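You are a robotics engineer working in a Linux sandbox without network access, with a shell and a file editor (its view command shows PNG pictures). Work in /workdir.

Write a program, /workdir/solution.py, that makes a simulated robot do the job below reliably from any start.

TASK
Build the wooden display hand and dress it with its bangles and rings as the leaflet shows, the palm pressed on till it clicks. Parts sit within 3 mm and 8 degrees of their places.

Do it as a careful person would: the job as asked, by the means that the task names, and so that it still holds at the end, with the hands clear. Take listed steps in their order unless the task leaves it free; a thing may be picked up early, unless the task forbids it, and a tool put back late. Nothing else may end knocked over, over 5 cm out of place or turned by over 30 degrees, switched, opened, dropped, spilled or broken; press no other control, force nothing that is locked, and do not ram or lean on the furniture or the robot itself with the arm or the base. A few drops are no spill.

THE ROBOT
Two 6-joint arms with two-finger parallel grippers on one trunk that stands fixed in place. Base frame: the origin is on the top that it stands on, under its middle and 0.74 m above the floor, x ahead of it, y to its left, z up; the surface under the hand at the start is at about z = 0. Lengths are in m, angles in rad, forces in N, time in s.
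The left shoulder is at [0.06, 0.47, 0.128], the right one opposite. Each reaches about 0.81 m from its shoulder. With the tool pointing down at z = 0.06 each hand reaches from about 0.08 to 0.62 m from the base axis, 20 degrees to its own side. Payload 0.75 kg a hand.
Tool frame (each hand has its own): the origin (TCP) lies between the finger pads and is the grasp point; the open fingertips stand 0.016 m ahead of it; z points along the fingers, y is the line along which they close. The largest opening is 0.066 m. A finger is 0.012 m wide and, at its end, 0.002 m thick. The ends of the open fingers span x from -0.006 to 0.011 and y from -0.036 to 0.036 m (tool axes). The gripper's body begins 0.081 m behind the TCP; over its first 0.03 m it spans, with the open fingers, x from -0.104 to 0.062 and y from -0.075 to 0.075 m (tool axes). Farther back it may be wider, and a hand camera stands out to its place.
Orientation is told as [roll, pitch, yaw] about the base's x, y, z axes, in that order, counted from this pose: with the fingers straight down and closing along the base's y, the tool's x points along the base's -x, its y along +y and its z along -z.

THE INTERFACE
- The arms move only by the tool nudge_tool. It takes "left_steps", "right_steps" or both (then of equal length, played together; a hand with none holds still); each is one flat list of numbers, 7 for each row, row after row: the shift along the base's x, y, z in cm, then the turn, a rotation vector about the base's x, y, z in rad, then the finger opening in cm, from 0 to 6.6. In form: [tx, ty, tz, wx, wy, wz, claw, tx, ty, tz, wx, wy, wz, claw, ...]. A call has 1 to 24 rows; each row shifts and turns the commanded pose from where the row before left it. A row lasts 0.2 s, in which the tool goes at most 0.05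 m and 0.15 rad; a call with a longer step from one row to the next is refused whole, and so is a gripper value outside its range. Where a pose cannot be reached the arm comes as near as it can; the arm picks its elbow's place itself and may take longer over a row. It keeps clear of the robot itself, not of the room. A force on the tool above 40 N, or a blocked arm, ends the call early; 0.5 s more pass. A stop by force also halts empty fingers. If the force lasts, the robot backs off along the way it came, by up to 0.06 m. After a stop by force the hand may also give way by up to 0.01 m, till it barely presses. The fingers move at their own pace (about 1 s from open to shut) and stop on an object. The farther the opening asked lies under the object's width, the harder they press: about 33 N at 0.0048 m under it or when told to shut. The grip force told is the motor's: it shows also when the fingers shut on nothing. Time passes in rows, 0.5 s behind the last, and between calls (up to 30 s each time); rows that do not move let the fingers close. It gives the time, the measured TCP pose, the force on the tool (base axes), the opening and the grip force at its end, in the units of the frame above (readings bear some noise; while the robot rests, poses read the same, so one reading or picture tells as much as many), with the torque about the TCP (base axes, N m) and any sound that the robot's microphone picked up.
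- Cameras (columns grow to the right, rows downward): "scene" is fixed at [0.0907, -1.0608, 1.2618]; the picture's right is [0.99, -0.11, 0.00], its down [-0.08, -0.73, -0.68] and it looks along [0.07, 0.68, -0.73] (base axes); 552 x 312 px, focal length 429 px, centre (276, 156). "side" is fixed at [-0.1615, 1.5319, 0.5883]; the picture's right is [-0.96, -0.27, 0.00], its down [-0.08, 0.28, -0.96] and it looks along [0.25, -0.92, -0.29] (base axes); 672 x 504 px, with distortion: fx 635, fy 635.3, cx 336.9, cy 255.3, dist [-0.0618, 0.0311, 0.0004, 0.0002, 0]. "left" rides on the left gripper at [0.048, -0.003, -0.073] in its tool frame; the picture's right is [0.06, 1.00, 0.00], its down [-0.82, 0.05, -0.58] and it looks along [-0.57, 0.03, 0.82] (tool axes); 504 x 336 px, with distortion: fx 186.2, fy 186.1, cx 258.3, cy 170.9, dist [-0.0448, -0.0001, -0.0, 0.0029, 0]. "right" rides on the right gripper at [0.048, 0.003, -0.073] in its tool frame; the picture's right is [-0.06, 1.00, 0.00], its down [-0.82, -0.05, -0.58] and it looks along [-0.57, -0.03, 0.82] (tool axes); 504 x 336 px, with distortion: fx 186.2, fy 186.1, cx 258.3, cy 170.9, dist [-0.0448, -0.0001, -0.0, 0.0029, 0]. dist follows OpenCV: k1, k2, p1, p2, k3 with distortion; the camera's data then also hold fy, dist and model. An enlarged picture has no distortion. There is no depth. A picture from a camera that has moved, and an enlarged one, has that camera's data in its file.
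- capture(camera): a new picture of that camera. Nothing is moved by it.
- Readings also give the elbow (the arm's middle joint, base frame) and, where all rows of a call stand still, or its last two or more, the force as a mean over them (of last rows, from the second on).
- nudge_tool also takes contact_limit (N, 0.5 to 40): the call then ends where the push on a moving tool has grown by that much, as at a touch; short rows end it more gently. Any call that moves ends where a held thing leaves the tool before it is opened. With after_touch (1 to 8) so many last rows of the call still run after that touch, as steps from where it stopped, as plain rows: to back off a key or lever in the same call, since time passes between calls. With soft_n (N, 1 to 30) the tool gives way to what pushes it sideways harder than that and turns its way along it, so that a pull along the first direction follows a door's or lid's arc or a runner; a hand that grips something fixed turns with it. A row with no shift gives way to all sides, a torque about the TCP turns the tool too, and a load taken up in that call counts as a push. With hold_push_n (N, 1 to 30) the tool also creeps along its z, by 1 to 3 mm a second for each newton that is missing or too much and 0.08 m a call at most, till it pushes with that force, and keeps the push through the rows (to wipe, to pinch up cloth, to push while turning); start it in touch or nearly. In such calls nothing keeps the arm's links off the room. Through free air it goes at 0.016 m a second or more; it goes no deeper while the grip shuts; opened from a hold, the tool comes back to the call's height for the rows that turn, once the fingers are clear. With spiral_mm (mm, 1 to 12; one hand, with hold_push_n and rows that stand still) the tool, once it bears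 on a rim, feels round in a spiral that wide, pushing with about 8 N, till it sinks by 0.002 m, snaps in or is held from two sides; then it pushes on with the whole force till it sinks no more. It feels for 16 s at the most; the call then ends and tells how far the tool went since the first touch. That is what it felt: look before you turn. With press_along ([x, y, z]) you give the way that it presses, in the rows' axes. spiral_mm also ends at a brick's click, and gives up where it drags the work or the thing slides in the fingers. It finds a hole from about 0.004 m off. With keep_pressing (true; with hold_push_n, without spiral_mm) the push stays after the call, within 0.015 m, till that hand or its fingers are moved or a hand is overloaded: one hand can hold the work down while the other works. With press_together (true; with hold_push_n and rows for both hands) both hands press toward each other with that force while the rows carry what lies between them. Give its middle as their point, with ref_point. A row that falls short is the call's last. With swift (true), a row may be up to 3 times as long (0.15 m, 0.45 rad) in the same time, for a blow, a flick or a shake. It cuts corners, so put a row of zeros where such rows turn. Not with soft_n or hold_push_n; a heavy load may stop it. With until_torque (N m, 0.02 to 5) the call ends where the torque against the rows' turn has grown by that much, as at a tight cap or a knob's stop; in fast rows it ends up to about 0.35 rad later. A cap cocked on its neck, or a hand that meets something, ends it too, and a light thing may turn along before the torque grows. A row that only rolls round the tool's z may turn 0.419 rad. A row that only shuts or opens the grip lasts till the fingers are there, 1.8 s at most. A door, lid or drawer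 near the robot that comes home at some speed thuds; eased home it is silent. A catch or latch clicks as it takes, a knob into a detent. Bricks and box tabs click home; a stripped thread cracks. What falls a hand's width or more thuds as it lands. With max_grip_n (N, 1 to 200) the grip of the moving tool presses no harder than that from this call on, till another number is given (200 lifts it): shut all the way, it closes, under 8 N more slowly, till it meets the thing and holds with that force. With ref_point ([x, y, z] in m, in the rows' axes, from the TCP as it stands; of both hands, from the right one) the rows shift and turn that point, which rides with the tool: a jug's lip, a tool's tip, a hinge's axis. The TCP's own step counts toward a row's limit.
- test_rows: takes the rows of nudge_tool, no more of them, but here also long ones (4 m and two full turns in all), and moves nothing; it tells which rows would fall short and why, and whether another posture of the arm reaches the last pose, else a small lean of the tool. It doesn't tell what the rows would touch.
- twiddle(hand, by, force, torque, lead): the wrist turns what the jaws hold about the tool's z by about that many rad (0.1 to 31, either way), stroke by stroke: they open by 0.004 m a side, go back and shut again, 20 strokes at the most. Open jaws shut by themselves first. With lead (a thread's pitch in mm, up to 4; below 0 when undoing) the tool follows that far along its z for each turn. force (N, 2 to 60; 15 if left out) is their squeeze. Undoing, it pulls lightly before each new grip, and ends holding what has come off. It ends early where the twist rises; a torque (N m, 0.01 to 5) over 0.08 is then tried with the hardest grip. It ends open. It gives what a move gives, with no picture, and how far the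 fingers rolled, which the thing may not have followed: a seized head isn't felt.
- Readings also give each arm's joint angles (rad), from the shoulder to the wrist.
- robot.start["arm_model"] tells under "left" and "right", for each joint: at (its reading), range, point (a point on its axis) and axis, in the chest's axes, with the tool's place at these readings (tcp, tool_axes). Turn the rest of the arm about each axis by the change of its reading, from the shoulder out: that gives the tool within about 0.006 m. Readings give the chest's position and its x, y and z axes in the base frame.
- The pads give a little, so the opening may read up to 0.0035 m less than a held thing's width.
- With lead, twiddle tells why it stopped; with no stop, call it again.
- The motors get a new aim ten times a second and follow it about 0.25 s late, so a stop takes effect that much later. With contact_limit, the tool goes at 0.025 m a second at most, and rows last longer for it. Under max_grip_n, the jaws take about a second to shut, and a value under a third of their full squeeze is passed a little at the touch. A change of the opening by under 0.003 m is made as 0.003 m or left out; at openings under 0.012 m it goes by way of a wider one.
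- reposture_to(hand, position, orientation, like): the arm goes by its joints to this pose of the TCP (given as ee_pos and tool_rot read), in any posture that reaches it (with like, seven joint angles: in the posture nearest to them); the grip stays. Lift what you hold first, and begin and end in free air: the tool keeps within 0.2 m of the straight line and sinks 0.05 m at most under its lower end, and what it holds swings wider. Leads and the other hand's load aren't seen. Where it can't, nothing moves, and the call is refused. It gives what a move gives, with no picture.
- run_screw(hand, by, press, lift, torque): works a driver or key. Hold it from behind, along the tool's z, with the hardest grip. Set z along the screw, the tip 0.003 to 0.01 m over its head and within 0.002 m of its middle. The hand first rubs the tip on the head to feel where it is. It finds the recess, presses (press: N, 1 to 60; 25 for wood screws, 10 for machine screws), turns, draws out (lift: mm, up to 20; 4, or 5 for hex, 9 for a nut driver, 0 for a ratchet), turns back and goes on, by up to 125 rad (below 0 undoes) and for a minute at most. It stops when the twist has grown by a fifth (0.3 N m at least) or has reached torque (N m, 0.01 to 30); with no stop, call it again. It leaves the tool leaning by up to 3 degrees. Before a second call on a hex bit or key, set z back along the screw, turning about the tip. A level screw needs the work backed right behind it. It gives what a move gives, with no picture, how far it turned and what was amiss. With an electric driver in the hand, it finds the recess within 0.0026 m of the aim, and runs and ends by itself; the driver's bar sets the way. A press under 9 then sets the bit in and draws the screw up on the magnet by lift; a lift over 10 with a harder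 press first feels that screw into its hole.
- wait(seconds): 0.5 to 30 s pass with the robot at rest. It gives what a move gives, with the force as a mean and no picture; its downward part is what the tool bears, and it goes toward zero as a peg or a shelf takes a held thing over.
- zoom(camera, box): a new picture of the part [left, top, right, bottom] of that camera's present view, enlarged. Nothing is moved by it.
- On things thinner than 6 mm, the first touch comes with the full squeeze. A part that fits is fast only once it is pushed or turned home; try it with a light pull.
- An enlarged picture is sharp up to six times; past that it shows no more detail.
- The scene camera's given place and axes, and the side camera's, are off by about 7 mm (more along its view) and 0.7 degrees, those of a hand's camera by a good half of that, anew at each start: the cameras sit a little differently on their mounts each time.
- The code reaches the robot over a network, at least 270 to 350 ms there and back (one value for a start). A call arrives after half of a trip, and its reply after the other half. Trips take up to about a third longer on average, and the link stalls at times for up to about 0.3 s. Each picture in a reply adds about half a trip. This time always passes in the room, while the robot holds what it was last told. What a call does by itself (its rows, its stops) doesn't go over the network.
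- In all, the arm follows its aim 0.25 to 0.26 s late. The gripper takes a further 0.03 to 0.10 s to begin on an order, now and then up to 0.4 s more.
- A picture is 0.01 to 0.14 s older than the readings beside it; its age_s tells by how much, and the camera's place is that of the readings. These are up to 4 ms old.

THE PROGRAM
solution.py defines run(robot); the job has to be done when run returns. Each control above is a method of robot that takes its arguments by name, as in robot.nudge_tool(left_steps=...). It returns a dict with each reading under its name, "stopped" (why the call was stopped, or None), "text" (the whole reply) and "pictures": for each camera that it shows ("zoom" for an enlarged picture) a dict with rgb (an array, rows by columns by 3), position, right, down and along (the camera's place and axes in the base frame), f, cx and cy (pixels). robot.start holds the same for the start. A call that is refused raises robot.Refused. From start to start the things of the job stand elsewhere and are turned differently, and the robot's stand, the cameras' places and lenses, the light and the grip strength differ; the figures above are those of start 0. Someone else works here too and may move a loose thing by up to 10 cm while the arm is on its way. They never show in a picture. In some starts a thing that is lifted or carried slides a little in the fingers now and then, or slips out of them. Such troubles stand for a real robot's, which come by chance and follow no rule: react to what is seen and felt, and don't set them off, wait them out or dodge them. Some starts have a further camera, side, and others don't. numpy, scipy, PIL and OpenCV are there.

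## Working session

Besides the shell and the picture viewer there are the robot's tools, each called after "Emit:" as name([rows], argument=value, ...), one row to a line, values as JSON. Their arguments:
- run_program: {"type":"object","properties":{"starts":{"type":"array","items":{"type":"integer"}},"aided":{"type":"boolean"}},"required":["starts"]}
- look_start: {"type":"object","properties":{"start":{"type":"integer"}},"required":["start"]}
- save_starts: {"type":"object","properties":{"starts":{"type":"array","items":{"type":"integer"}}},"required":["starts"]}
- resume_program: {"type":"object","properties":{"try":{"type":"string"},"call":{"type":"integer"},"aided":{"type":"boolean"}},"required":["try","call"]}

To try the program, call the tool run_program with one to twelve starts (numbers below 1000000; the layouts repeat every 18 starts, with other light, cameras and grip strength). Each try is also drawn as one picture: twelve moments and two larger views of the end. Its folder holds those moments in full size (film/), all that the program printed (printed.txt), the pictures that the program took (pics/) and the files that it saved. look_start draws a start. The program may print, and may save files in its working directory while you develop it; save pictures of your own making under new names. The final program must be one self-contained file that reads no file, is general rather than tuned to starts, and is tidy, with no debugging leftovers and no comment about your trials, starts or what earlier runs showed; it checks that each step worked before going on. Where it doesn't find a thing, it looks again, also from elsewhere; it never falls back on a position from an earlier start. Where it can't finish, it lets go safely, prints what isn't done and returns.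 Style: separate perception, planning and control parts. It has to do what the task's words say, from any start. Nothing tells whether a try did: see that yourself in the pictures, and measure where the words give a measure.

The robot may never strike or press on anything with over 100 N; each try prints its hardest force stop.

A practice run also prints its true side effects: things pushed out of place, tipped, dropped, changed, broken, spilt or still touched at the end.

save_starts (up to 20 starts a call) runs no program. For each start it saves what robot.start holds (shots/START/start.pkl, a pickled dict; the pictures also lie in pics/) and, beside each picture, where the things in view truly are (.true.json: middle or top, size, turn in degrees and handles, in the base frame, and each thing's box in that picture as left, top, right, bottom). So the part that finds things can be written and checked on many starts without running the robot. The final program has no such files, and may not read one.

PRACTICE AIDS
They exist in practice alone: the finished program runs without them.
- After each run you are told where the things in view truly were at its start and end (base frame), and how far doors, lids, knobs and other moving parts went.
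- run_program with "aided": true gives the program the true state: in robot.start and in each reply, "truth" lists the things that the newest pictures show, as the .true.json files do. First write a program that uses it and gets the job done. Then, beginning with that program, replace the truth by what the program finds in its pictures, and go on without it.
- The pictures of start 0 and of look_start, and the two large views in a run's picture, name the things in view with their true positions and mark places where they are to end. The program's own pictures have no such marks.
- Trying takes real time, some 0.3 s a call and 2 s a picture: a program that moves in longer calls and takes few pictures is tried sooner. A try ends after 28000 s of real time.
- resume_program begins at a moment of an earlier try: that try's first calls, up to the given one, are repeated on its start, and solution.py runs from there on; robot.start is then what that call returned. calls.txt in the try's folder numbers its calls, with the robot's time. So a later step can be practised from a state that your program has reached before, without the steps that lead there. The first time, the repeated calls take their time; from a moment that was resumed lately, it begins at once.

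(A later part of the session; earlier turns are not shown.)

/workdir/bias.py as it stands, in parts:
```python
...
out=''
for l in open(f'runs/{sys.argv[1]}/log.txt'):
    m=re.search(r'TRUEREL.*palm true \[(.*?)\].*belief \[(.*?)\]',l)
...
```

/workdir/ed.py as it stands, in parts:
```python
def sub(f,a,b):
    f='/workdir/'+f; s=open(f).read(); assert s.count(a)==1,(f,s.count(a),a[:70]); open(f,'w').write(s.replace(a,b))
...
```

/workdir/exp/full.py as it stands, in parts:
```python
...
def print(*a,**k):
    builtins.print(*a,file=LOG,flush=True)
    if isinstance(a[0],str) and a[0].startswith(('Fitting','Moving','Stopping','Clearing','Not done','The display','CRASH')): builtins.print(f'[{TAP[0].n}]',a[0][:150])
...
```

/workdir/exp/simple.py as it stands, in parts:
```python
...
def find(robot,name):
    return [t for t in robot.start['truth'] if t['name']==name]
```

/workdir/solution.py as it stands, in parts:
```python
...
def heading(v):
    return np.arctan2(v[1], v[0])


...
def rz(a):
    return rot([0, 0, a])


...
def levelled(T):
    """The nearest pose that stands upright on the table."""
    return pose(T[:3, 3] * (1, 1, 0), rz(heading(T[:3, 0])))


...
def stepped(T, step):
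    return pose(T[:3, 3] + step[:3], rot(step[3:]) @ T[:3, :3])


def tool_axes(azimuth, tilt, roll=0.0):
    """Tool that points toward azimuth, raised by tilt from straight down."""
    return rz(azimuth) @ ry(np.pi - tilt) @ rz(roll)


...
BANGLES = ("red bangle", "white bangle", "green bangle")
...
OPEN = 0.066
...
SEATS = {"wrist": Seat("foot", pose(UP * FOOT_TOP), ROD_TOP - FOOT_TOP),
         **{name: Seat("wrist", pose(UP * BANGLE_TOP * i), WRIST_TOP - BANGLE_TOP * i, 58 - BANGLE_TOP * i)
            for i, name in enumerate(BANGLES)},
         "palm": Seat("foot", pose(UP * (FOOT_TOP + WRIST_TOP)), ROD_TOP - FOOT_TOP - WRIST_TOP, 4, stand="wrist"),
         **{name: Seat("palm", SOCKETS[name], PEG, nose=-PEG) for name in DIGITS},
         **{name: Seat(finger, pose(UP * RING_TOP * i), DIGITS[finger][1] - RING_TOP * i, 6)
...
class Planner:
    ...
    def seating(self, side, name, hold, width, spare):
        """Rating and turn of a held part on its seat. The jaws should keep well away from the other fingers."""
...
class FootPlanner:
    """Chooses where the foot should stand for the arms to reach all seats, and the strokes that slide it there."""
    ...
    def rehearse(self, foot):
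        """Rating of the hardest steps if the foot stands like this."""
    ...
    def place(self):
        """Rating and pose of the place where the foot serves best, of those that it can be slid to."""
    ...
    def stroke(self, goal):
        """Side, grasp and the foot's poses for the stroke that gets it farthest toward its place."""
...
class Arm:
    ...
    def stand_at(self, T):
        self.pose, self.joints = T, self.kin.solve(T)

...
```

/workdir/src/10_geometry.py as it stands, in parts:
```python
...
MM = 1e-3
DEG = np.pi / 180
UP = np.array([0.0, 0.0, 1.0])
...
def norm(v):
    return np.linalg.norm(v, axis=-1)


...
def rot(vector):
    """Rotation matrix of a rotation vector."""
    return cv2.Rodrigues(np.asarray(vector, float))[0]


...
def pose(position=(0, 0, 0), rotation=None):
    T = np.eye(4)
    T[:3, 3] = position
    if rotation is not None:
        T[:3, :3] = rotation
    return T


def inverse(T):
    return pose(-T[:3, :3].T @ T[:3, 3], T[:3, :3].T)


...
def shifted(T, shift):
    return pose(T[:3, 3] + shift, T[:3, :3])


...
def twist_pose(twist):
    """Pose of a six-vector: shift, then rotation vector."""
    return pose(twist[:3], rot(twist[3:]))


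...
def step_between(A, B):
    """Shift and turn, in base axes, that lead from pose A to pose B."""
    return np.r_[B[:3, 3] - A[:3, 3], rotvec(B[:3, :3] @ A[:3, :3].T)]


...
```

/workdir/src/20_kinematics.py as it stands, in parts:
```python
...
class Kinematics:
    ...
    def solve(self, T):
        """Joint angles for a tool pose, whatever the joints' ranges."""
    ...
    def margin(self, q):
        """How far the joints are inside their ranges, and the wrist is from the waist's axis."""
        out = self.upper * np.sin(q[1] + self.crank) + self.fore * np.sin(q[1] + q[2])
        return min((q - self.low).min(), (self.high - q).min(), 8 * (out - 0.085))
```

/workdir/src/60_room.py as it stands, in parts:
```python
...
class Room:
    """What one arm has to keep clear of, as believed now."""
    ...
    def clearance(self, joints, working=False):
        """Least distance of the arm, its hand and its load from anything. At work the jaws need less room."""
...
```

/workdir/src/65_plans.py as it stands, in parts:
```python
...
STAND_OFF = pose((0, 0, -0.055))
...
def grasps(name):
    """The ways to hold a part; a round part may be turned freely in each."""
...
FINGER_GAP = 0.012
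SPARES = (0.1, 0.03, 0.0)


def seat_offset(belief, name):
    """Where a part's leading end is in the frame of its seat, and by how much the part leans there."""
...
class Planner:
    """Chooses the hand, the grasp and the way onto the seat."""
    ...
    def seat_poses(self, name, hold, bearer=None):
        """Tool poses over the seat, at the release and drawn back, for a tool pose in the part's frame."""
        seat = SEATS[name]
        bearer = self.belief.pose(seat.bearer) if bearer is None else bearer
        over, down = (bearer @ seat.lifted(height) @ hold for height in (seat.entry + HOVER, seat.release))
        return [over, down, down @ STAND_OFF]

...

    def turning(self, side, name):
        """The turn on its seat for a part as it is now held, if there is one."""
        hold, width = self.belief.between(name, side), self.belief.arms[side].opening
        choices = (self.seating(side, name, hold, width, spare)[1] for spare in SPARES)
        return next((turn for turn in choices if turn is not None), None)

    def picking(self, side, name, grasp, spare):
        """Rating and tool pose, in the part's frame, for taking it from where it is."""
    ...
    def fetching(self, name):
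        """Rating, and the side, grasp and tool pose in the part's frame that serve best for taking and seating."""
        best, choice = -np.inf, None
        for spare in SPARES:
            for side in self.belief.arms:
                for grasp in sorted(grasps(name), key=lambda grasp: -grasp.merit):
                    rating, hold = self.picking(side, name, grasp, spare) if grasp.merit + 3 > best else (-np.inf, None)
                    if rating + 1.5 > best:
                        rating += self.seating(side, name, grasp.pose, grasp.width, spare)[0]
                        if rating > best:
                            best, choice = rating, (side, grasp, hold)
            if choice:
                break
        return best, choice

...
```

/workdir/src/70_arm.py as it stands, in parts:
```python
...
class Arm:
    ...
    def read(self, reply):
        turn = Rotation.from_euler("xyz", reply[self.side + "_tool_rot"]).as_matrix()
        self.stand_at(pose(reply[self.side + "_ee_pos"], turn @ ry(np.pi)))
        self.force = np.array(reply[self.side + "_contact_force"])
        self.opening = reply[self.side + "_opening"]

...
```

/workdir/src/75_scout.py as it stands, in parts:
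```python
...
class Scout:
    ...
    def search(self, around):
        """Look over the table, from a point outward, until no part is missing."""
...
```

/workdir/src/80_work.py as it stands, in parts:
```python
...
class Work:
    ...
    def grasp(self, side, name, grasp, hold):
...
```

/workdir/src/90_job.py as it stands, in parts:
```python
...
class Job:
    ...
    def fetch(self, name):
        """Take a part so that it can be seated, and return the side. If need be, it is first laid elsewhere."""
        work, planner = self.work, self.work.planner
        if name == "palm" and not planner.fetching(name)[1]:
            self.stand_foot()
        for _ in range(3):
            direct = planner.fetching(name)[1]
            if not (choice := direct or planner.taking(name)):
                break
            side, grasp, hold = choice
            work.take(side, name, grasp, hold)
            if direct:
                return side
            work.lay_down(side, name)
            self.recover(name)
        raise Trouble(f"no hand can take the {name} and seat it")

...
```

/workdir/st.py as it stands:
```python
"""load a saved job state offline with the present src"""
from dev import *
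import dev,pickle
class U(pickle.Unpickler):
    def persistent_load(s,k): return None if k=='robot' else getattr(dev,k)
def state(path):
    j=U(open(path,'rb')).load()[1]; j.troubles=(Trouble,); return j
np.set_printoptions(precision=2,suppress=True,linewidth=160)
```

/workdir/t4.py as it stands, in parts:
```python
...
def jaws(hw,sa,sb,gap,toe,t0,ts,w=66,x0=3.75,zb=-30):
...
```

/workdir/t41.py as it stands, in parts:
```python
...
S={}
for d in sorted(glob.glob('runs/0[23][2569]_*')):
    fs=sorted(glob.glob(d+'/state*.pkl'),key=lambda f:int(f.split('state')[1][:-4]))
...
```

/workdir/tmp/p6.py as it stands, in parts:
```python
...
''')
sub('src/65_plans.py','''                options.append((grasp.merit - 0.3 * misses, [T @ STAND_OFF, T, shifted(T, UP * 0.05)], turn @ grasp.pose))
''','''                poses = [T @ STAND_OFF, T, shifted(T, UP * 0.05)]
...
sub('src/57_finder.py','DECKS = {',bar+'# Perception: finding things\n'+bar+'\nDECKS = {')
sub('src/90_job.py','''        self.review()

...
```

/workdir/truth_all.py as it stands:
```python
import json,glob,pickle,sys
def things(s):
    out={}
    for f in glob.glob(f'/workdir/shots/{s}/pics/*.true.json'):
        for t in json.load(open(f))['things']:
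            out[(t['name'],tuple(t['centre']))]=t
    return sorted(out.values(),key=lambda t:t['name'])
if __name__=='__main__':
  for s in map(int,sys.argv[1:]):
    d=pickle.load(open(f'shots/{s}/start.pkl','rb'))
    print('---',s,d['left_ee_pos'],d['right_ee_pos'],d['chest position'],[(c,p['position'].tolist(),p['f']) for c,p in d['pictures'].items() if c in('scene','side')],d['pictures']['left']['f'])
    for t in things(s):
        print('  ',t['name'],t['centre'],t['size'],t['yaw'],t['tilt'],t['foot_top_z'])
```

```bash
cd /workdir && cat > t51.py <<'E'
"""actual palm hold against the planned one"""
from st import *
import glob,sys,re
for d in sorted(glob.glob('runs/0[23][2569]_*')):
    if int(d[5:8])<25 or not glob.glob(d+'/log.txt'): continue
    L=open(d+'/log.txt').read()
    if '===== palm' not in L: continue
    L=L[L.index('===== palm'):]; n=int(re.search(r'STATE (\d+)',L).group(1))
    try: j=state(f'{d}/state{n}.pkl')
    except Exception as e: print(d,'load',e); continue
    B=j.belief; P=Planner(B); r,c=P.fetching('palm')
    if not c: continue
    side,g,hold=c
    L=L[:L.index('OFFSET palm')] if 'OFFSET palm' in L else ''
    i=L.find('take.shift'); 
    m=re.findall(r'palm: ok .*-> \[(.*?)\] \[(.*?)\]',L[i:])
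    if not m: continue
    out=[]
    for mm in (m[0],m[-1]):
        tw=np.r_[np.array(mm[0].split(),float)*MM,np.array(mm[1].split(),float)*DEG]; H=inverse(twist_pose(tw))
        st=step_between(g.pose,H); kin=j.arms[side].kin
        out.append(f"rot(palm axes) {st[3:]/DEG} margin {min(kin.margin(kin.solve(T)) for T in P.seat_poses('palm',H)):.2f}")
    reach=max(norm(T[:3,3]-T[:3,2]*kin.hand-kin.shoulder) for T in P.seat_poses('palm',g.pose))
    print(d[5:],side[0],f"plan m {min(kin.margin(kin.solve(T)) for T in P.seat_poses('palm',g.pose)):.2f} d {reach:.3f} face {np.sign(g.pose[1,2]):.0f}",*out,flush=True)
E
sed -i 's/precision=2/precision=2/' st.py; python3 - <<'E'
import re
s=open('/workdir/t51.py').read().replace("for d in sorted","np.set_printoptions(precision=0)\nfor d in sorted",1); open('/workdir/t51.py','w').write(s)
E
python3 t51.py; cat src/10_geometry.py | sed -n 1,112p
```

```text
025_start108 r plan m 0.44 d 0.362 face -1 rot(palm axes) [1. 1. 9.] margin 0.62 rot(palm axes) [1. 1. 9.] margin 0.61
025_start110 r plan m 0.52 d 0.262 face -1 rot(palm axes) [ 8. -0. -4.] margin 0.61 rot(palm axes) [4. 1. 4.] margin 0.46
025_start111 r plan m 0.42 d 0.517 face -1 rot(palm axes) [2. 1. 2.] margin 0.41 rot(palm axes) [5. 2. 4.] margin 0.41
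025_start113 r plan m 0.51 d 0.257 face -1 rot(palm axes) [ 5. -0. -5.] margin 0.60 rot(palm axes) [3. 1. 3.] margin 0.47
025_start114 r plan m 0.45 d 0.489 face -1 rot(palm axes) [166.  22.  56.] margin -0.62 rot(palm axes) [ 1.  1. 12.] margin 0.34
025_start115 r plan m 0.28 d 0.538 face -1 rot(palm axes) [0. 0. 7.] margin 0.15 rot(palm axes) [0. 0. 7.] margin 0.15
025_start118 r plan m 0.55 d 0.470 face -1 rot(palm axes) [2. 1. 3.] margin 0.52 rot(palm axes) [3. 1. 3.] margin 0.53
025_start119 r plan m 0.77 d 0.396 face -1 rot(palm axes) [-8. -2.  6.] margin 0.67 rot(palm axes) [-8. -2.  6.] margin 0.67
026_start120 r plan m 0.65 d 0.435 face -1 rot(palm axes) [7. 1. 6.] margin 0.66 rot(palm axes) [7. 1. 6.] margin 0.66
026_start122 r plan m 0.74 d 0.399 face -1 rot(palm axes) [4. 1. 3.] margin 0.75 rot(palm axes) [4. 1. 4.] margin 0.75
026_start124 r plan m 0.43 d 0.262 face -1 rot(palm axes) [2. 0. 3.] margin 0.46 rot(palm axes) [2. 0. 2.] margin 0.45
026_start125 r plan m 0.39 d 0.533 face -1 rot(palm axes) [-6. -2.  6.] margin 0.27 rot(palm axes) [-5. -1.  6.] margin 0.27
026_start127 r plan m 0.71 d 0.343 face -1 rot(palm axes) [ 0. -0.  2.] margin 0.66 rot(palm axes) [-1.  0.  1.] margin 0.67
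026_start130 r plan m 0.69 d 0.411 face -1 rot(palm axes) [-0. -1.  2.] margin 0.70 rot(palm axes) [-0. -0.  2.] margin 0.70
026_start134 r plan m 0.48 d 0.283 face -1 rot(palm axes) [-1. -0.  3.] margin 0.44 rot(palm axes) [-1.  0.  2.] margin 0.44
026_start136 r plan m 0.74 d 0.399 face -1 rot(palm axes) [-1.  1.  1.] margin 0.73 rot(palm axes) [4. 1. 4.] margin 0.74
029_start125 r plan m 0.17 d 0.583 face -1 rot(palm axes) [-10.  -2.   4.] margin 0.05 rot(palm axes) [-7. -2.  4.] margin 0.06
029_start126 r plan m 0.36 d 0.361 face -1 rot(palm axes) [1. 0. 9.] margin 0.59 rot(palm axes) [-2.  1.  8.] margin 0.61
029_start130 r plan m 0.70 d 0.408 face -1 rot(palm axes) [11.  1.  0.] margin 0.66 rot(palm axes) [5. 2. 5.] margin 0.66
029_start134 r plan m 0.48 d 0.284 face -1 rot(palm axes) [-156.  -20.   86.] margin -0.25 rot(palm axes) [-1.  0.  6.] margin 0.30
032_start145 r plan m 0.75 d 0.381 face -1 rot(palm axes) [106.  23. 118.] margin -0.36 rot(palm axes) [-0. -0.  2.] margin 0.77
032_start148 r plan m 0.50 d 0.477 face -1 rot(palm axes) [2. 1. 8.] margin 0.47 rot(palm axes) [2. 1. 8.] margin 0.47
032_start152 r plan m 0.48 d 0.284 face -1 rot(palm axes) [ 7. -0.  3.] margin 0.44 rot(palm axes) [0. 0. 9.] margin 0.21
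032_start154 r plan m 0.75 d 0.344 face -1 rot(palm axes) [0. 0. 2.] margin 0.78 rot(palm axes) [0. 0. 2.] margin 0.78
032_start158 r plan m 0.58 d 0.463 face -1 rot(palm axes) [2. 1. 3.] margin 0.57 rot(palm axes) [2. 1. 3.] margin 0.57
032_start161 r plan m 0.47 d 0.509 face -1 rot(palm axes) [ 3.  1. 10.] margin 0.36 rot(palm axes) [ 3.  1. 10.] margin 0.36
032_start2001 r plan m 0.49 d 0.495 face -1 rot(palm axes) [2. 1. 3.] margin 0.48 rot(palm axes) [1. 1. 3.] margin 0.48
032_start3002 r plan m 0.63 d 0.442 face -1 rot(palm axes) [2. 1. 3.] margin 0.63 rot(palm axes) [2. 1. 3.] margin 0.63
032_start4003 r plan m 0.55 d 0.474 face -1 rot(palm axes) [  54. -171.    5.] margin 0.42 rot(palm axes) [  54. -171.    6.] margin 0.42
032_start6005 r plan m 0.56 d 0.336 face -1 rot(palm axes) [-1.  1.  8.] margin 0.73 rot(palm axes) [ 2.  1. 10.] margin 0.78
032_start7006 r plan m 0.54 d 0.478 face -1 rot(palm axes) [2. 0. 3.] margin 0.53 rot(palm axes) [4. 1. 5.] margin 0.52
"""Builds the wooden display hand and dresses it with its bangles and rings, in the leaflet's order.

Perception lays the parts' known shapes on the pictures of the two hand cameras and keeps one belief about the
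parts' poses and the arms' errors. Planning picks the hand, the grasp, the path and the view. Control carries
each part to its seat with one hand while the other hand's camera watches, and checks it there.
"""

from copy import copy
from itertools import chain, product

import cv2
import numpy as np
from scipy.optimize import linear_sum_assignment
from scipy.spatial import ConvexHull
from scipy.spatial.distance import cdist
from scipy.spatial.transform import Rotation

# ======================================================================================
# Geometry
# ======================================================================================

MM = 1e-3
DEG = np.pi / 180
UP = np.array([0.0, 0.0, 1.0])


def unit(v):
    v = np.asarray(v, float)
    return v / np.maximum(np.linalg.norm(v, axis=-1, keepdims=True), 1e-12)


def norm(v):
    return np.linalg.norm(v, axis=-1)


def heading(v):
    return np.arctan2(v[1], v[0])


def angle_between(a, b):
    return np.arccos(np.clip(unit(a) @ unit(b), -1, 1))


def rot(vector):
    """Rotation matrix of a rotation vector."""
    return cv2.Rodrigues(np.asarray(vector, float))[0]


def rotvec(matrix):
    return Rotation.from_matrix(matrix[:3, :3]).as_rotvec()


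def rx(a):
    return rot([a, 0, 0])


def ry(a):
    return rot([0, a, 0])


def rz(a):
    return rot([0, 0, a])


def pose(position=(0, 0, 0), rotation=None):
    T = np.eye(4)
    T[:3, 3] = position
    if rotation is not None:
        T[:3, :3] = rotation
    return T


def inverse(T):
    return pose(-T[:3, :3].T @ T[:3, 3], T[:3, :3].T)


def apply(T, points):
    return np.asarray(points, float) @ T[:3, :3].T + T[:3, 3]


def shifted(T, shift):
    return pose(T[:3, 3] + shift, T[:3, :3])


def levelled(T):
    """The nearest pose that stands upright on the table."""
    return pose(T[:3, 3] * (1, 1, 0), rz(heading(T[:3, 0])))


def twist_pose(twist):
    """Pose of a six-vector: shift, then rotation vector."""
    return pose(twist[:3], rot(twist[3:]))


def pose_twist(T):
    return np.r_[T[:3, 3], rotvec(T)]


def step_between(A, B):
    """Shift and turn, in base axes, that lead from pose A to pose B."""
    return np.r_[B[:3, 3] - A[:3, 3], rotvec(B[:3, :3] @ A[:3, :3].T)]


def stepped(T, step):
    return pose(T[:3, 3] + step[:3], rot(step[3:]) @ T[:3, :3])


def tool_axes(azimuth, tilt, roll=0.0):
    """Tool that points toward azimuth, raised by tilt from straight down."""
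    return rz(azimuth) @ ry(np.pi - tilt) @ rz(roll)
```

```bash
cd /workdir && nproc && cmp solution.py bak/solution069.py && diff -r src bak/src069 && echo "src unchanged"
cat > t52.py <<'E'
"""offline: stand the foot with stroke errors, then see for which droops the palm can be seated"""
from st import *
from truth_all import things
import glob,sys,time
S={}
for d in sorted(glob.glob('runs/0[23][24569]_*')):
    fs=sorted(glob.glob(d+'/state*.pkl'),key=lambda f:int(f.split('state')[1][:-4]))
    if len(fs)>4 and int(d[5:8])>23: S[int(d.split('start')[1])%18]=fs[0]
f=lambda T:f"{(T[:2,3]*1000).round().astype(int)} {heading(T[:3,0])/DEG:.0f}"
def world(lay):
    j=state(S[lay]); B=j.belief
    if not hasattr(B,'palm_slips'): B.palm_slips=[]
    for s in j.arms:
        k=j.arms[s].kin; y=np.sign(k.shoulder[1]); j.arms[s].stand_at(pose(k.shoulder+(0.22,-0.02*y,0.15),tool_axes(-0.1*y,0))); j.arms[s].opening=OPEN; B.errors[s]=np.zeros(18)
    t=[t for t in things(lay) if t['name']=='display foot'][0]
    B.locals['foot']=pose((*t['centre'][:2],0),rz(t['yaw']*DEG)); return j,B
def rest(j,B):
    P=Planner(B); out=''; rs=[]
    for n,seat in SEATS.items():
        if n=='palm' or (ALL and n not in BANGLES):
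            r,c=P.fetching(n); rs.append(r)
            if n=='palm' and c:
                side,g,_=c; kin=j.arms[side].kin; H=[stepped(g.pose,np.r_[0,0,0,.3*a,.1*a,a]*DEG) for a in (0,4,8,12,16)]
                out=f"{side[0]} ok {''.join('+' if P.seating(side,n,h,g.width,0.0)[1] is not None else 'X' for h in H)} m "+' '.join('%.2f'%min(kin.margin(kin.solve(T)) for T in P.seat_poses(n,h)) for h in H)
        B.locals[n],B.parents[n]=seat.pose,seat.bearer
    return out+f' r {np.array(rs).round(1)}'
ALL=len(sys.argv)>3
if __name__=='__main__':
  if sys.argv[1]=='555':
    j,B=world(15); B.locals['foot']=pose((.154,.063,0),rz(-136*DEG)); print(FootPlanner(B).rehearse(B.pose('foot')),rest(j,B)); sys.exit()
  for seed in range(int(sys.argv[1]),int(sys.argv[2])):
    rng=np.random.default_rng(seed); lay=sorted(S)[seed%len(S)]; j,B=world(lay); t0=time.process_time()
    noise=lambda d,a:np.r_[rng.normal(0,d,2)*MM,0,0,0,rng.normal(0,a)*DEG]
    B.locals['foot']=stepped(B.pose('foot'),noise(4,4)); B.locals['palm']=stepped(B.pose('palm'),noise(4,3))
    fp=FootPlanner(B); r,goal=fp.place(); k=0
    for _ in range(6):
        if fp.rehearse(levelled(B.pose('foot')))>=r or not (st:=fp.stroke(goal)): break
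        B.locals['foot']=stepped(st[3],noise(10,12)); k+=1
    print(f"{seed:3d} L{lay:2d} {time.process_time()-t0:3.0f}s goal {f(goal)} x{k} at {f(B.pose('foot'))} {rest(j,B)}",flush=True)
E
python3 t52.py 555; export OMP_NUM_THREADS=1 OPENBLAS_NUM_THREADS=1; N=$(nproc); time (seq 0 53 | timeout 540 xargs -P $N -I{} sh -c 'python3 t52.py {} $(({}+1)) all' > tmp/mc_old.txt); sort -k2,3 tmp/mc_old.txt | grep -c .; grep X tmp/mc_old.txt
```

```text
2
src unchanged
2.63302719825513 r ok ++XXX m 0.16 0.04 -0.25 -0.25 -0.25 r [1.5]
48
 17 L17  10s goal [320  40] 112 x2 at [319  17] 123 r ok ++XX+ m 0.21 0.09 -0.03 -0.13 0.01 r [2.9 0.8 2.8 2.8 2.7 2.7 2.7 1.3 2.5 2.5]
 18 L 0   9s goal [320   0] 93 x1 at [316   6] 112 r ok ++++X m 0.52 0.40 0.27 0.13 -0.03 r [2.8 1.3 2.8 2.8 2.7 2.7 2.7 1.6 2.4 2.3]
 26 L 8   7s goal [264 -34] 119 x0 at [264 -34] 119 r ok +++XX m 0.39 0.26 0.11 -0.05 -0.07 r [2.9 1.5 2.9 2.7 2.7 2.7 2.7 2.2 2.1 2.1]
 33 L15   8s goal [240  40] -171 x1 at [239  46] -149 r ok ++XXX m 0.22 0.13 -0.10 -0.25 -0.25 r [2.9 1.6 2.8 2.8 1.9 1.9 1.7 2.4 1.8 1.5]
 37 L 1   8s goal [360  40] 100 x1 at [334  25] 107 r ok ++++X m 0.47 0.35 0.23 0.09 -0.07 r [2.9 1.7 1.5 2.8 2.7 2.7 2.7 1.6 2.4 2.4]
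 44 L 8   9s goal [278 -22] 115 x0 at [278 -22] 115 r ok ++++X m 0.48 0.36 0.23 0.07 -0.09 r [2.9 1.6 2.8 2.8 2.7 2.7 2.7 2.2 2.3 2.3]
real	9m0.003s
user	8m42.359s
sys	0m2.903s
```

```bash
cd /workdir && sed -n 1,110p src/50_belief.py; cat ed.py build.sh
```

```text
# ======================================================================================
# Perception: what is believed about the arms, the cameras and the things
# ======================================================================================


def spread(shift, turn):
    """Standard deviations of a twist, from mm and degrees (one value, or one for each axis)."""
    return np.r_[np.broadcast_to(shift, 3) * MM, np.broadcast_to(turn, 3) * DEG]


def adjoint(T):
    R = T[:3, :3]
    return np.block([[R, np.cross(T[:3, 3], R.T).T], [np.zeros((3, 3)), R]])


class Belief:
    """A Kalman filter over the joints' errors and a tree of poses that hangs on the table and the hands."""

    OFFSET = np.array([1, 1, 1, 3, 3, 2]) * DEG
    GIVE = np.array([0, 2, 3, 15, 15, 0]) * 1e-3
    SLACK = np.array([2, 2.5, 3, 6, 6, 4]) * 1e-3

    def __init__(self, arms):
        self.arms = arms
        self.cov = np.zeros((0, 0))
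        self.spans, self.parents, self.locals = {}, {}, {}
        self.missing = []
        self.errors = {side: np.zeros(18) for side in arms}
        self.joints = {side: arm.joints for side, arm in arms.items()}
        for side in arms:
            self.grow(side, np.r_[self.OFFSET, self.GIVE, self.SLACK])

    def __contains__(self, name):
        """Whether the place of a thing, and of all that it rests on, is known."""
        known = name in self.locals and name not in self.missing
        return known and (self.parents[name] not in KIT or self.parents[name] in self)

    def grow(self, name, deviations):
        n = len(self.cov)
        self.spans[name] = span = slice(n, n + len(deviations))
        self.cov = np.pad(self.cov, (0, len(deviations)))
        self.cov[span, span] = np.diag(deviations ** 2)

    def things(self):
        return [name for name in self.locals if name in KIT and name in self]

    def lacks_parts(self):
        return any(name not in SCENERY for name in self.missing)

    def root(self, name):
        """The hand that a thing hangs on, or None."""
        while name in self.locals:
            name = self.parents[name]
        return name

    def bearers(self, name):
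        """All that a thing rests on or hangs from, the lowest first."""
        parent = self.parents.get(name)
        return [] if parent is None else [*self.bearers(parent), parent]

    def resting_on(self, bearer):
        """All that rests on a thing, also while that thing is missing."""
        return [name for name in KIT if name not in self.missing and bearer in self.bearers(name)]

    def unknown_height(self):
        """How high the things may reach whose places are not known."""
        skins = [apply(self.pose(name), KIT[name].skin) for name in self.resting_on("foot") if name not in self]
        return max([ROD_TOP * MM, *(skin[:, 2].max() for skin in skins)]) if self.lacks_parts() else 0

    def put(self, name, parent, local, deviations, pivot=None):
        """Believe a pose afresh. The deviations are along the parent's axes."""
        if name not in self.spans:
            self.grow(name, np.zeros(6))
        self.cov[self.spans[name]] = 0
        self.cov[:, self.spans[name]] = 0
        self.parents[name], self.locals[name] = parent, local
        self.loosen(name, deviations, pivot)

    def loosen(self, name, deviations, pivot=None):
        """The thing may have moved this much, turning about a point of its parent."""
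        local, span = self.locals[name], self.spans[name]
        A = adjoint(inverse(local) @ pose(local[:3, 3] if pivot is None else pivot))
        self.cov[span, span] += A @ np.diag(deviations ** 2) @ A.T

    def hang(self, name, parent, deviations, pivot=None):
        self.put(name, parent, self.between(parent, name), deviations, pivot)

    def supposing(self, name, place):
        """A belief to plan with, in which a thing rests on the table at another place."""
        other = copy(self)
        other.locals, other.parents = {**self.locals, name: place}, {**self.parents, name: None}
        return other

    def turn(self, name, angle):
        """Turn a thing about its own axis and keep what is known of its place."""
        change, span = pose((0, 0, 0), rz(angle)), self.spans[name]
        A = adjoint(inverse(change))
        self.locals[name] = self.locals[name] @ change
        self.cov[span] = A @ self.cov[span]
        self.cov[:, span] = self.cov[:, span] @ A.T

    def rename(self, old, new):
        """Deal the same names out anew."""
        for table in (self.spans, self.parents, self.locals):
            table.update(dict(zip(new, [table[name] for name in old])))

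    def error_map(self, side, joints):
        """Joint errors are an offset, a bend under the arm's weight and slack that changes with the posture."""
        return np.hstack([np.eye(6), np.diag(self.arms[side].kin.burden(joints)), np.eye(6)])

def sub(f,a,b):
    f='/workdir/'+f; s=open(f).read(); assert s.count(a)==1,(f,s.count(a),a[:70]); open(f,'w').write(s.replace(a,b))
def cut(f,a,b,new):
    """replace from a up to (not including) b"""
    f='/workdir/'+f; s=open(f).read(); assert s.count(a)==1,(f,s.count(a),a[:70]); i=s.index(a); j=s.index(b,i) if b else len(s); open(f,'w').write(s[:i]+new+s[j:])
#!/bin/bash
cd /workdir; cat src/*.py $@ > solution.py; python3 -c "import ast;ast.parse(open('/workdir/solution.py').read())"
```

```bash
cd /workdir && cat > p11.py <<'E'
from ed import *
f='src/65_plans.py'
sub(f,"""SPARES = (0.1, 0.03, 0.0)
""","""SPARES = (0.1, 0.03, 0.0)
PALM_DROOP = 14 * DEG
POOR_RATING = 0.5
""")
sub(f,'''    def turning(self, side, name):
''','''    def prospect(self, side, name, grasp, spare):
        """Rating of a grasp for seating. The palm is held at its side, so it may droop in the jaws."""
        rating = self.seating(side, name, grasp.pose, grasp.width, spare)[0]
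        if name != "palm" or not np.isfinite(rating):
            return rating
        drooped = stepped(grasp.pose, np.r_[np.zeros(5), -np.sign(grasp.pose[1, 2]) * PALM_DROOP])
        return (rating + max(self.seating(side, name, drooped, grasp.width, 0.0)[0], -4)) / 2

    def turning(self, side, name):
''')
sub(f,"rating += self.seating(side, name, grasp.pose, grasp.width, spare)[0]","rating += self.prospect(side, name, grasp, spare)")
sub('src/90_job.py','''        if name == "palm" and not planner.fetching(name)[1]:''','''        if name == "palm" and planner.fetching(name)[0] < POOR_RATING:''')
E
python3 p11.py
export OMP_NUM_THREADS=1 OPENBLAS_NUM_THREADS=1; python3 t52.py 555; timeout 560 python3 t52.py 0 48 all > tmp/mc_new.txt; cut -c1-150 tmp/mc_new.txt
```

```text
1.0255886126185554 r ok ++XXX m 0.16 0.04 -0.25 -0.25 -0.25 r [-0.8]
  0 L 0   7s goal [315  20] 63 x0 at [315  20] 63 r ok +++++ m 0.46 0.46 0.45 0.45 0.45 r [2.9 0.8 2.6 2.8 2.5 2.6 2.6 1.3 1.8 1.8]
  1 L 1   7s goal [352  39] 91 x1 at [347  45] 96 r ok +++++ m 0.76 0.71 0.63 0.54 0.42 r [2.9 1.7 1.9 2.8 2.7 2.7 2.6 1.6 2.4 2.4]
  2 L 2   9s goal [240 -80] 73 x1 at [237 -72] 77 r ok +++++ m 0.48 0.54 0.60 0.63 0.57 r [2.7 1.6 2.6 2.5 2.3 2.6 2.6 2.9 1.7 1.7]
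  3 L 3   6s goal [160  80] -173 x1 at [140  78] 176 r ok +++++ m 0.71 0.69 0.67 0.65 0.62 r [2.9 1.9 2.7 2.8 2.5 2.5 2.5 2.1 2.2 2.4]
  4 L 4   9s goal [280  80] 93 x2 at [282  82] 112 r ok +++++ m 0.68 0.59 0.51 0.43 0.31 r [2.7 1.2 2.5 2.8 2.7 2.7 2.7 1.4 2.5 2.5]
  5 L 5   7s goal [182 -70] 96 x0 at [182 -70] 96 r ok +++++ m 0.58 0.57 0.52 0.46 0.41 r [2.9 1.7 2.8 2.5 2.7 2.7 2.7 2.4 2.1 2.1]
  6 L 6  11s goal [200  80] -174 x1 at [207  95] -171 r ok +++++ m 0.47 0.45 0.42 0.39 0.35 r [2.2 1.7 2.8 2.8 2.5 2.5 2.4 2.2 2.2 2.3]
  7 L 7   7s goal [160   0] 178 x1 at [161  13] 172 r ok +++++ m 0.65 0.72 0.73 0.71 0.70 r [2.9 1.8 2.8 2.8 2.6 2.6 2.5 1.4 2.2 2.2]
  8 L 8   7s goal [265 -27] 109 x0 at [265 -27] 109 r ok +++++ m 0.52 0.48 0.44 0.41 0.27 r [2.9 1.5 2.9 2.8 2.7 2.7 2.7 2.2 2.3 2.3]
  9 L 9   9s goal [439  -5] 86 x1 at [443  -3] 82 r ok +++++ m 0.68 0.72 0.72 0.63 0.55 r [2.6 1.7 2.2 2.5 1.9 1.9 2.1 1.6 1.1 0.9]
 10 L10   9s goal [200   0] 162 x1 at [208   9] 168 r ok +++++ m 0.82 0.80 0.78 0.76 0.74 r [2.9 2.1 2.8 2.8 2.6 2.6 2.5 0.9 2.2 2.2]
 11 L11  10s goal [320 -40] 83 x2 at [302 -24] 82 r ok +++++ m 0.65 0.72 0.79 0.76 0.71 r [2.7 1.4 2.7 2.7 2.4 2.7 2.6 2.8 2.  2. ]
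 12 L12   9s goal [280  40] 149 x1 at [274  27] 148 r ok +++++ m 0.31 0.44 0.56 0.68 0.74 r [2.9 1.6 2.5 2.8 2.7 2.7 2.6 1.  2.4 2.4]
 13 L13   9s goal [200 -40] 170 x1 at [218 -40] 164 r ok +++++ m 0.56 0.61 0.67 0.73 0.74 r [2.9 1.1 1.9 2.8 2.2 2.5 2.6 1.9 1.9 1.7]
 14 L14   8s goal [200  80] -171 x1 at [200  85] -159 r ok +++++ m 0.38 0.34 0.29 0.23 0.14 r [2.7 1.6 2.2 2.8 2.2 2.2 2.1 2.2 1.4 2.2]
 15 L15   7s goal [240  40] -171 x1 at [226  50] -179 r ok +++++ m 0.58 0.56 0.53 0.49 0.46 r [2.9 2.1 2.8 2.8 2.6 2.6 2.5 1.5 2.2 2.1]
 16 L16  10s goal [360  40] 63 x2 at [353  41] 52 r ok +++++ m 0.11 0.20 0.27 0.34 0.40 r [2.6 1.2 2.8 2.8 2.1 2.3 2.2 2.3 1.3 1.1]
 17 L17   9s goal [360   0] 97 x2 at [359 -23] 108 r ok +++++ m 0.50 0.39 0.28 0.16 0.04 r [2.9 0.9 2.8 2.5 2.4 2.7 2.7 1.3 1.9 1.9]
 18 L 0   7s goal [312  16] 63 x0 at [312  16] 63 r ok +++++ m 0.45 0.45 0.45 0.44 0.44 r [2.9 1.2 2.6 2.8 2.4 2.6 2.6 1.3 1.8 1.8]
 19 L 1   8s goal [350  40] 92 x1 at [355  34] 99 r ok +++++ m 0.75 0.67 0.59 0.50 0.42 r [2.9 1.7 1.5 2.8 2.7 2.7 2.6 1.6 2.3 2.3]
 20 L 2   9s goal [240 -80] 81 x1 at [231 -89] 69 r ok +++++ m 0.37 0.43 0.48 0.53 0.59 r [2.7 1.7 2.6 2.5 2.3 2.3 2.5 2.9 1.7 1.6]
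 21 L 3   6s goal [160  80] -167 x1 at [152  69] -170 r ok +++++ m 0.57 0.54 0.51 0.48 0.44 r [2.9 2.  2.7 2.8 2.3 2.3 2.2 2.3 2.  2.2]
 22 L 4   9s goal [280  80] 96 x1 at [289  93] 92 r ok +++++ m 0.65 0.68 0.72 0.72 0.63 r [2.7 1.4 2.5 2.8 2.6 2.7 2.6 1.4 2.4 2.4]
 23 L 5   9s goal [187 -64] 97 x0 at [187 -64] 97 r ok +++++ m 0.61 0.57 0.51 0.46 0.41 r [2.9 1.7 2.8 2.6 2.7 2.7 2.7 2.4 2.1 2.1]
 24 L 6  11s goal [200  80] -169 x1 at [206  67] -157 r ok +++++ m 0.38 0.35 0.31 0.26 0.19 r [2.2 1.5 2.8 2.8 2.1 2.1 2.  2.4 1.8 2. ]
 25 L 7   9s goal [200 -40] 87 x2 at [219 -42] 85 r ok +++++ m 0.54 0.60 0.66 0.69 0.64 r [2.9 1.6 2.4 2.8 2.7 2.7 2.7 0.7 2.2 2.2]
 26 L 8   9s goal [264 -34] 104 x2 at [273 -33] 112 r ok +++++ m 0.46 0.43 0.35 0.21 0.05 r [2.9 1.2 2.8 2.7 2.8 2.7 2.7 2.2 2.1 2.1]
 27 L 9   9s goal [440   0] 97 x1 at [438  11] 92 r ok +++++ m 0.72 0.64 0.55 0.47 0.39 r [2.6 1.7 1.7 2.5 2.1 2.3 2.3 1.6 1.5 1.4]
 28 L10   9s goal [200   0] 164 x1 at [200 -12] 169 r ok +++++ m 0.80 0.84 0.81 0.78 0.74 r [2.9 2.1 2.6 2.8 2.5 2.6 2.5 1.4 1.9 1.9]
 29 L11   8s goal [320 -40] 152 x1 at [323 -40] 159 r ok +++++ m 0.81 0.80 0.78 0.76 0.73 r [2.7 1.6 2.8 2.5 2.3 2.3 2.5 0.9 1.6 1.6]
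 30 L12   7s goal [280  80] 172 x1 at [271  94] 174 r ok +++++ m 0.56 0.53 0.51 0.47 0.44 r [2.7 2.  2.8 2.8 2.6 2.6 2.6 1.5 2.4 2.5]
 31 L13   8s goal [200 -40] 168 x1 at [208 -37] -178 r ok +++++ m 0.67 0.65 0.63 0.61 0.57 r [2.9 1.3 1.9 2.8 2.5 2.2 2.  1.2 2.2 1. ]
 32 L14   7s goal [200  80] 180 x1 at [220  68] 157 r ok +++++ m 0.60 0.66 0.70 0.74 0.72 r [2.7 1.9 2.8 2.8 2.6 2.6 2.6 1.5 1.7 2.5]
 33 L15   7s goal [240  40] -171 x2 at [243  29] -179 r ok +++++ m 0.59 0.57 0.54 0.50 0.47 r [2.9 2.1 2.8 2.8 2.5 2.5 2.5 0.8 2.1 2. ]
 34 L16   8s goal [320 -40] 144 x1 at [321 -37] 147 r ok +++++ m 0.52 0.64 0.71 0.77 0.76 r [2.8 1.9 2.6 2.5 2.3 2.6 2.6 1.5 1.8 1.7]
 35 L17   7s goal [320  40] 104 x2 at [324  34] 79 r ok +++++ m 0.68 0.72 0.76 0.79 0.80 r [2.9 1.3 2.7 2.8 2.6 2.6 2.6 1.3 2.3 2.2]
 36 L 0   7s goal [310  20] 59 x0 at [310  20] 59 r ok +++++ m 0.43 0.47 0.47 0.46 0.46 r [2.9 0.6 2.6 2.8 2.4 2.6 2.6 1.3 1.8 1.8]
 37 L 1   6s goal [360  40] 100 x1 at [334  25] 107 r ok +++++ m 0.67 0.57 0.45 0.32 0.17 r [2.9 1.4 1.5 2.8 2.7 2.7 2.7 1.6 2.4 2.4]
 38 L 2   8s goal [ 280 -120] 166 x1 at [ 268 -111] 167 r ok +++++ m 0.54 0.53 0.52 0.50 0.47 r [2.7 1.9 2.5 2.5 2.7 2.7 2.2 2.1 2.4 1.7]
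 39 L 3   6s goal [160  80] -174 x1 at [164  99] 178 r ok +++++ m 0.61 0.59 0.57 0.54 0.51 r [2.6 1.9 2.8 2.8 2.6 2.6 2.5 2.1 2.3 2.4]
 40 L 4   8s goal [280  80] 98 x1 at [276  94] 87 r ok +++++ m 0.46 0.46 0.45 0.44 0.43 r [2.7 1.  2.7 2.8 2.6 2.6 2.6 1.4 2.4 2.4]
 41 L 5   8s goal [180 -64] 97 x0 at [180 -64] 97 r ok +++++ m 0.60 0.58 0.52 0.47 0.41 r [2.9 1.7 2.8 2.6 2.7 2.7 2.7 2.4 2.1 2.1]
 42 L 6  13s goal [200  80] -176 x1 at [201  77] -176 r ok +++++ m 0.57 0.55 0.53 0.51 0.48 r [2.2 1.8 2.8 2.8 2.5 2.5 2.5 2.  2.2 2.3]
 43 L 7   8s goal [160   0] -153 x1 at [160   2] -163 r ok +++++ m 0.55 0.52 0.49 0.45 0.41 r [2.9 1.8 2.7 2.8 1.9 2.7 1.8 2.3 1.5 0.8]
 44 L 8   8s goal [278 -22] 85 x1 at [274 -32] 90 r ok +++++ m 0.71 0.72 0.67 0.61 0.56 r [2.9 1.7 2.8 2.7 2.7 2.7 2.6 2.2 2.1 2.1]
 45 L 9  10s goal [440  -8] 94 x1 at [445  -2] 83 r ok +++++ m 0.69 0.72 0.69 0.61 0.52 r [2.6 1.7 2.2 2.5 1.9 2.  2.1 1.6 1.1 1. ]
 46 L10   9s goal [200   0] 164 x1 at [200  -4] 165 r ok +++++ m 0.75 0.81 0.84 0.83 0.80 r [2.9 2.1 2.6 2.8 2.6 2.6 2.5 1.5 2.1 2.1]
 47 L11   9s goal [360 -80] 145 x1 at [353 -85] 143 r ok +++++ m 0.65 0.70 0.76 0.82 0.88 r [2.7 1.5 2.8 2.1 2.  2.3 2.3 2.2 1.5 1.5]
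```

```bash
cd /workdir && python3 - <<'E'
import re
def rd(f): return {int(l.split()[0]):l.strip() for l in open(f)}
o,n=rd('tmp/mc_old.txt'),rd('tmp/mc_new.txt'); same=0
for k in sorted(n):
    a,b=(re.sub(r' +\d+s ',' ',x[k]) for x in (o,n))
    ga,gb=(x[:x.index(' r [')] for x in (a,b))
    if ga==gb: same+=1; continue
    print('old',a[:a.index(' r [')+12]); print('new',b[:b.index(' r [')+12])
print(same,'same')
E
cat > t53.py <<'E'
import sys; sys.argv=sys.argv[:1]
from t52 import *
for seed,F in ((0,(315,20,63)),(18,(312,16,63)),(36,(310,20,59)),(17,(359,-23,108)),(37,(334,25,107)),(26,(273,-33,112))):
    rng=np.random.default_rng(seed); lay=sorted(S)[seed%len(S)]; j,B=world(lay)
    noise=lambda d,a:np.r_[rng.normal(0,d,2)*MM,0,0,0,rng.normal(0,a)*DEG]
    noise(4,4); B.locals['palm']=stepped(B.pose('palm'),noise(4,3)); B.locals['foot']=pose((F[0]*MM,F[1]*MM,0),rz(F[2]*DEG))
    for n in ('wrist',*BANGLES): B.locals[n],B.parents[n]=SEATS[n].pose,SEATS[n].bearer
    P=Planner(B); r,(side,g,h)=P.fetching('palm'); i=[np.allclose(x.pose,g.pose) for x in grasps('palm')].index(True)
    T=B.pose('palm')@h; kin=j.arms[side].kin; room=Room(B,side,g.opening,['palm'],True); ps=[T@STAND_OFF,T,shifted(T,UP*.05)]
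    print(seed,lay,round(r,2),list(product((1,-1),(13,19,25),(0,10,20),(90,-90)))[i],'pick %.2f'%P.picking(side,'palm',g,0)[0],[round(float(kin.margin(kin.solve(T))),2) for T in ps],[round(room.clearance(kin.solve(T),True)*1e3) for T in ps])
E
python3 t53.py
```

```text
old 0 L 0 goal [280  40] 93 x1 at [293  49] 84 r ok +++++ m 0.39 0.39 0.38 0.38 0.37 r [2.9 1.  
new 0 L 0 goal [315  20] 63 x0 at [315  20] 63 r ok +++++ m 0.46 0.46 0.45 0.45 0.45 r [2.9 0.8 
old 4 L 4 goal [280  80] 93 x2 at [282  82] 112 r ok +++++ m 0.57 0.46 0.34 0.21 0.06 r [2.7 1.4 
new 4 L 4 goal [280  80] 93 x2 at [282  82] 112 r ok +++++ m 0.68 0.59 0.51 0.43 0.31 r [2.7 1.2 
old 5 L 5 goal [182 -70] 96 x0 at [182 -70] 96 r ok +++++ m 0.54 0.48 0.42 0.37 0.31 r [2.9 1.8 
new 5 L 5 goal [182 -70] 96 x0 at [182 -70] 96 r ok +++++ m 0.58 0.57 0.52 0.46 0.41 r [2.9 1.7 
old 7 L 7 goal [160   0] -152 x1 at [161  13] -158 r ok +++++ m 0.51 0.48 0.44 0.41 0.36 r [2.9 1.8 
new 7 L 7 goal [160   0] 178 x1 at [161  13] 172 r ok +++++ m 0.65 0.72 0.73 0.71 0.70 r [2.9 1.8 
old 11 L11 goal [320 -40] 113 x1 at [336 -47] 141 r ok +++++ m 0.49 0.61 0.65 0.69 0.74 r [2.7 1.5 
new 11 L11 goal [320 -40] 83 x2 at [302 -24] 82 r ok +++++ m 0.65 0.72 0.79 0.76 0.71 r [2.7 1.4 
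old 12 L12 goal [280  40] 149 x1 at [274  27] 148 r ok +++++ m 0.52 0.66 0.69 0.73 0.78 r [2.9 1.5 
new 12 L12 goal [280  40] 149 x1 at [274  27] 148 r ok +++++ m 0.31 0.44 0.56 0.68 0.74 r [2.9 1.6 
old 16 L16 goal [360  40] 63 x2 at [353  41] 52 r ok +++++ m 0.20 0.27 0.33 0.40 0.39 r [2.6 1.1 
new 16 L16 goal [360  40] 63 x2 at [353  41] 52 r ok +++++ m 0.11 0.20 0.27 0.34 0.40 r [2.6 1.2 
old 17 L17 goal [320  40] 112 x2 at [319  17] 123 r ok ++XX+ m 0.21 0.09 -0.03 -0.13 0.01 r [2.9 0.8 
new 17 L17 goal [360   0] 97 x2 at [359 -23] 108 r ok +++++ m 0.50 0.39 0.28 0.16 0.04 r [2.9 0.9 
old 18 L 0 goal [320   0] 93 x1 at [316   6] 112 r ok ++++X m 0.52 0.40 0.27 0.13 -0.03 r [2.8 1.3 
new 18 L 0 goal [312  16] 63 x0 at [312  16] 63 r ok +++++ m 0.45 0.45 0.45 0.44 0.44 r [2.9 1.2 
old 19 L 1 goal [350  40] 92 x1 at [355  34] 99 r ok +++++ m 0.69 0.59 0.48 0.36 0.22 r [2.9 1.7 
new 19 L 1 goal [350  40] 92 x1 at [355  34] 99 r ok +++++ m 0.75 0.67 0.59 0.50 0.42 r [2.9 1.7 
old 23 L 5 goal [187 -64] 97 x0 at [187 -64] 97 r ok +++++ m 0.54 0.48 0.42 0.37 0.32 r [2.9 1.8 
new 23 L 5 goal [187 -64] 97 x0 at [187 -64] 97 r ok +++++ m 0.61 0.57 0.51 0.46 0.41 r [2.9 1.7 
old 26 L 8 goal [264 -34] 119 x0 at [264 -34] 119 r ok +++XX m 0.39 0.26 0.11 -0.05 -0.07 r [2.9 1.5 
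new 26 L 8 goal [264 -34] 104 x2 at [273 -33] 112 r ok +++++ m 0.46 0.43 0.35 0.21 0.05 r [2.9 1.2 
old 29 L11 goal [320 -40] 107 x1 at [344 -54] 152 r ok +++++ m 0.75 0.79 0.83 0.81 0.79 r [2.7 1.5 
new 29 L11 goal [320 -40] 152 x1 at [323 -40] 159 r ok +++++ m 0.81 0.80 0.78 0.76 0.73 r [2.7 1.6 
old 30 L12 goal [240  40] -173 x1 at [231  54] -171 r ok +++++ m 0.55 0.52 0.49 0.45 0.41 r [2.9 2.  
new 30 L12 goal [280  80] 172 x1 at [271  94] 174 r ok +++++ m 0.56 0.53 0.51 0.47 0.44 r [2.7 2.  
old 33 L15 goal [240  40] -171 x1 at [239  46] -149 r ok ++XXX m 0.22 0.13 -0.10 -0.25 -0.25 r [2.9 1.6 
new 33 L15 goal [240  40] -171 x2 at [243  29] -179 r ok +++++ m 0.59 0.57 0.54 0.50 0.47 r [2.9 2.1 
old 35 L17 goal [320  40] 104 x2 at [324  34] 79 r ok +++++ m 0.32 0.30 0.28 0.26 0.24 r [2.9 1.5 
new 35 L17 goal [320  40] 104 x2 at [324  34] 79 r ok +++++ m 0.68 0.72 0.76 0.79 0.80 r [2.9 1.3 
old 36 L 0 goal [310  20] 149 x1 at [313  20] 138 r ok +++++ m 0.27 0.31 0.36 0.43 0.50 r [2.9 0.9 
new 36 L 0 goal [310  20] 59 x0 at [310  20] 59 r ok +++++ m 0.43 0.47 0.47 0.46 0.46 r [2.9 0.6 
old 37 L 1 goal [360  40] 100 x1 at [334  25] 107 r ok ++++X m 0.47 0.35 0.23 0.09 -0.07 r [2.9 1.7 
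new 37 L 1 goal [360  40] 100 x1 at [334  25] 107 r ok +++++ m 0.67 0.57 0.45 0.32 0.17 r [2.9 1.4 
old 38 L 2 goal [240 -80] 76 x1 at [228 -71] 77 r ok +++++ m 0.47 0.53 0.58 0.63 0.57 r [2.7 1.6 
new 38 L 2 goal [ 280 -120] 166 x1 at [ 268 -111] 167 r ok +++++ m 0.54 0.53 0.52 0.50 0.47 r [2.7 1.9 
old 40 L 4 goal [280  80] 98 x1 at [276  94] 87 r ok +++++ m 0.40 0.38 0.36 0.34 0.31 r [2.7 1.1 
new 40 L 4 goal [280  80] 98 x1 at [276  94] 87 r ok +++++ m 0.46 0.46 0.45 0.44 0.43 r [2.7 1.  
old 41 L 5 goal [180 -64] 97 x0 at [180 -64] 97 r ok +++++ m 0.54 0.48 0.43 0.37 0.32 r [2.9 1.8 
new 41 L 5 goal [180 -64] 97 x0 at [180 -64] 97 r ok +++++ m 0.60 0.58 0.52 0.47 0.41 r [2.9 1.7 
old 42 L 6 goal [200  80] -176 x1 at [201  77] -176 r ok +++++ m 0.51 0.49 0.46 0.44 0.40 r [2.2 1.8 
new 42 L 6 goal [200  80] -176 x1 at [201  77] -176 r ok +++++ m 0.57 0.55 0.53 0.51 0.48 r [2.2 1.8 
old 44 L 8 goal [278 -22] 115 x0 at [278 -22] 115 r ok ++++X m 0.48 0.36 0.23 0.07 -0.09 r [2.9 1.6 
new 44 L 8 goal [278 -22] 85 x1 at [274 -32] 90 r ok +++++ m 0.71 0.72 0.67 0.61 0.56 r [2.9 1.7 
25 same
0 0 0.81 (1, 13, 20, -90) pick 0.01 [0.49, 0.63, 0.54] [59, 11, 55]
18 0 1.2 (1, 13, 20, -90) pick 0.49 [0.49, 0.64, 0.54] [59, 19, 61]
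36 0 0.67 (1, 13, 20, -90) pick 0.20 [0.48, 0.63, 0.53] [58, 14, 57]
17 17 0.9 (1, 13, 0, 90) pick 0.46 [0.67, 0.51, 0.67] [85, 23, 85]
37 1 1.43 (1, 13, 10, 90) pick 0.54 [0.75, 0.61, 0.75] [79, 19, 76]
26 8 1.23 (1, 13, 10, 90) pick 0.49 [0.49, 0.53, 0.54] [44, 20, 49]
```

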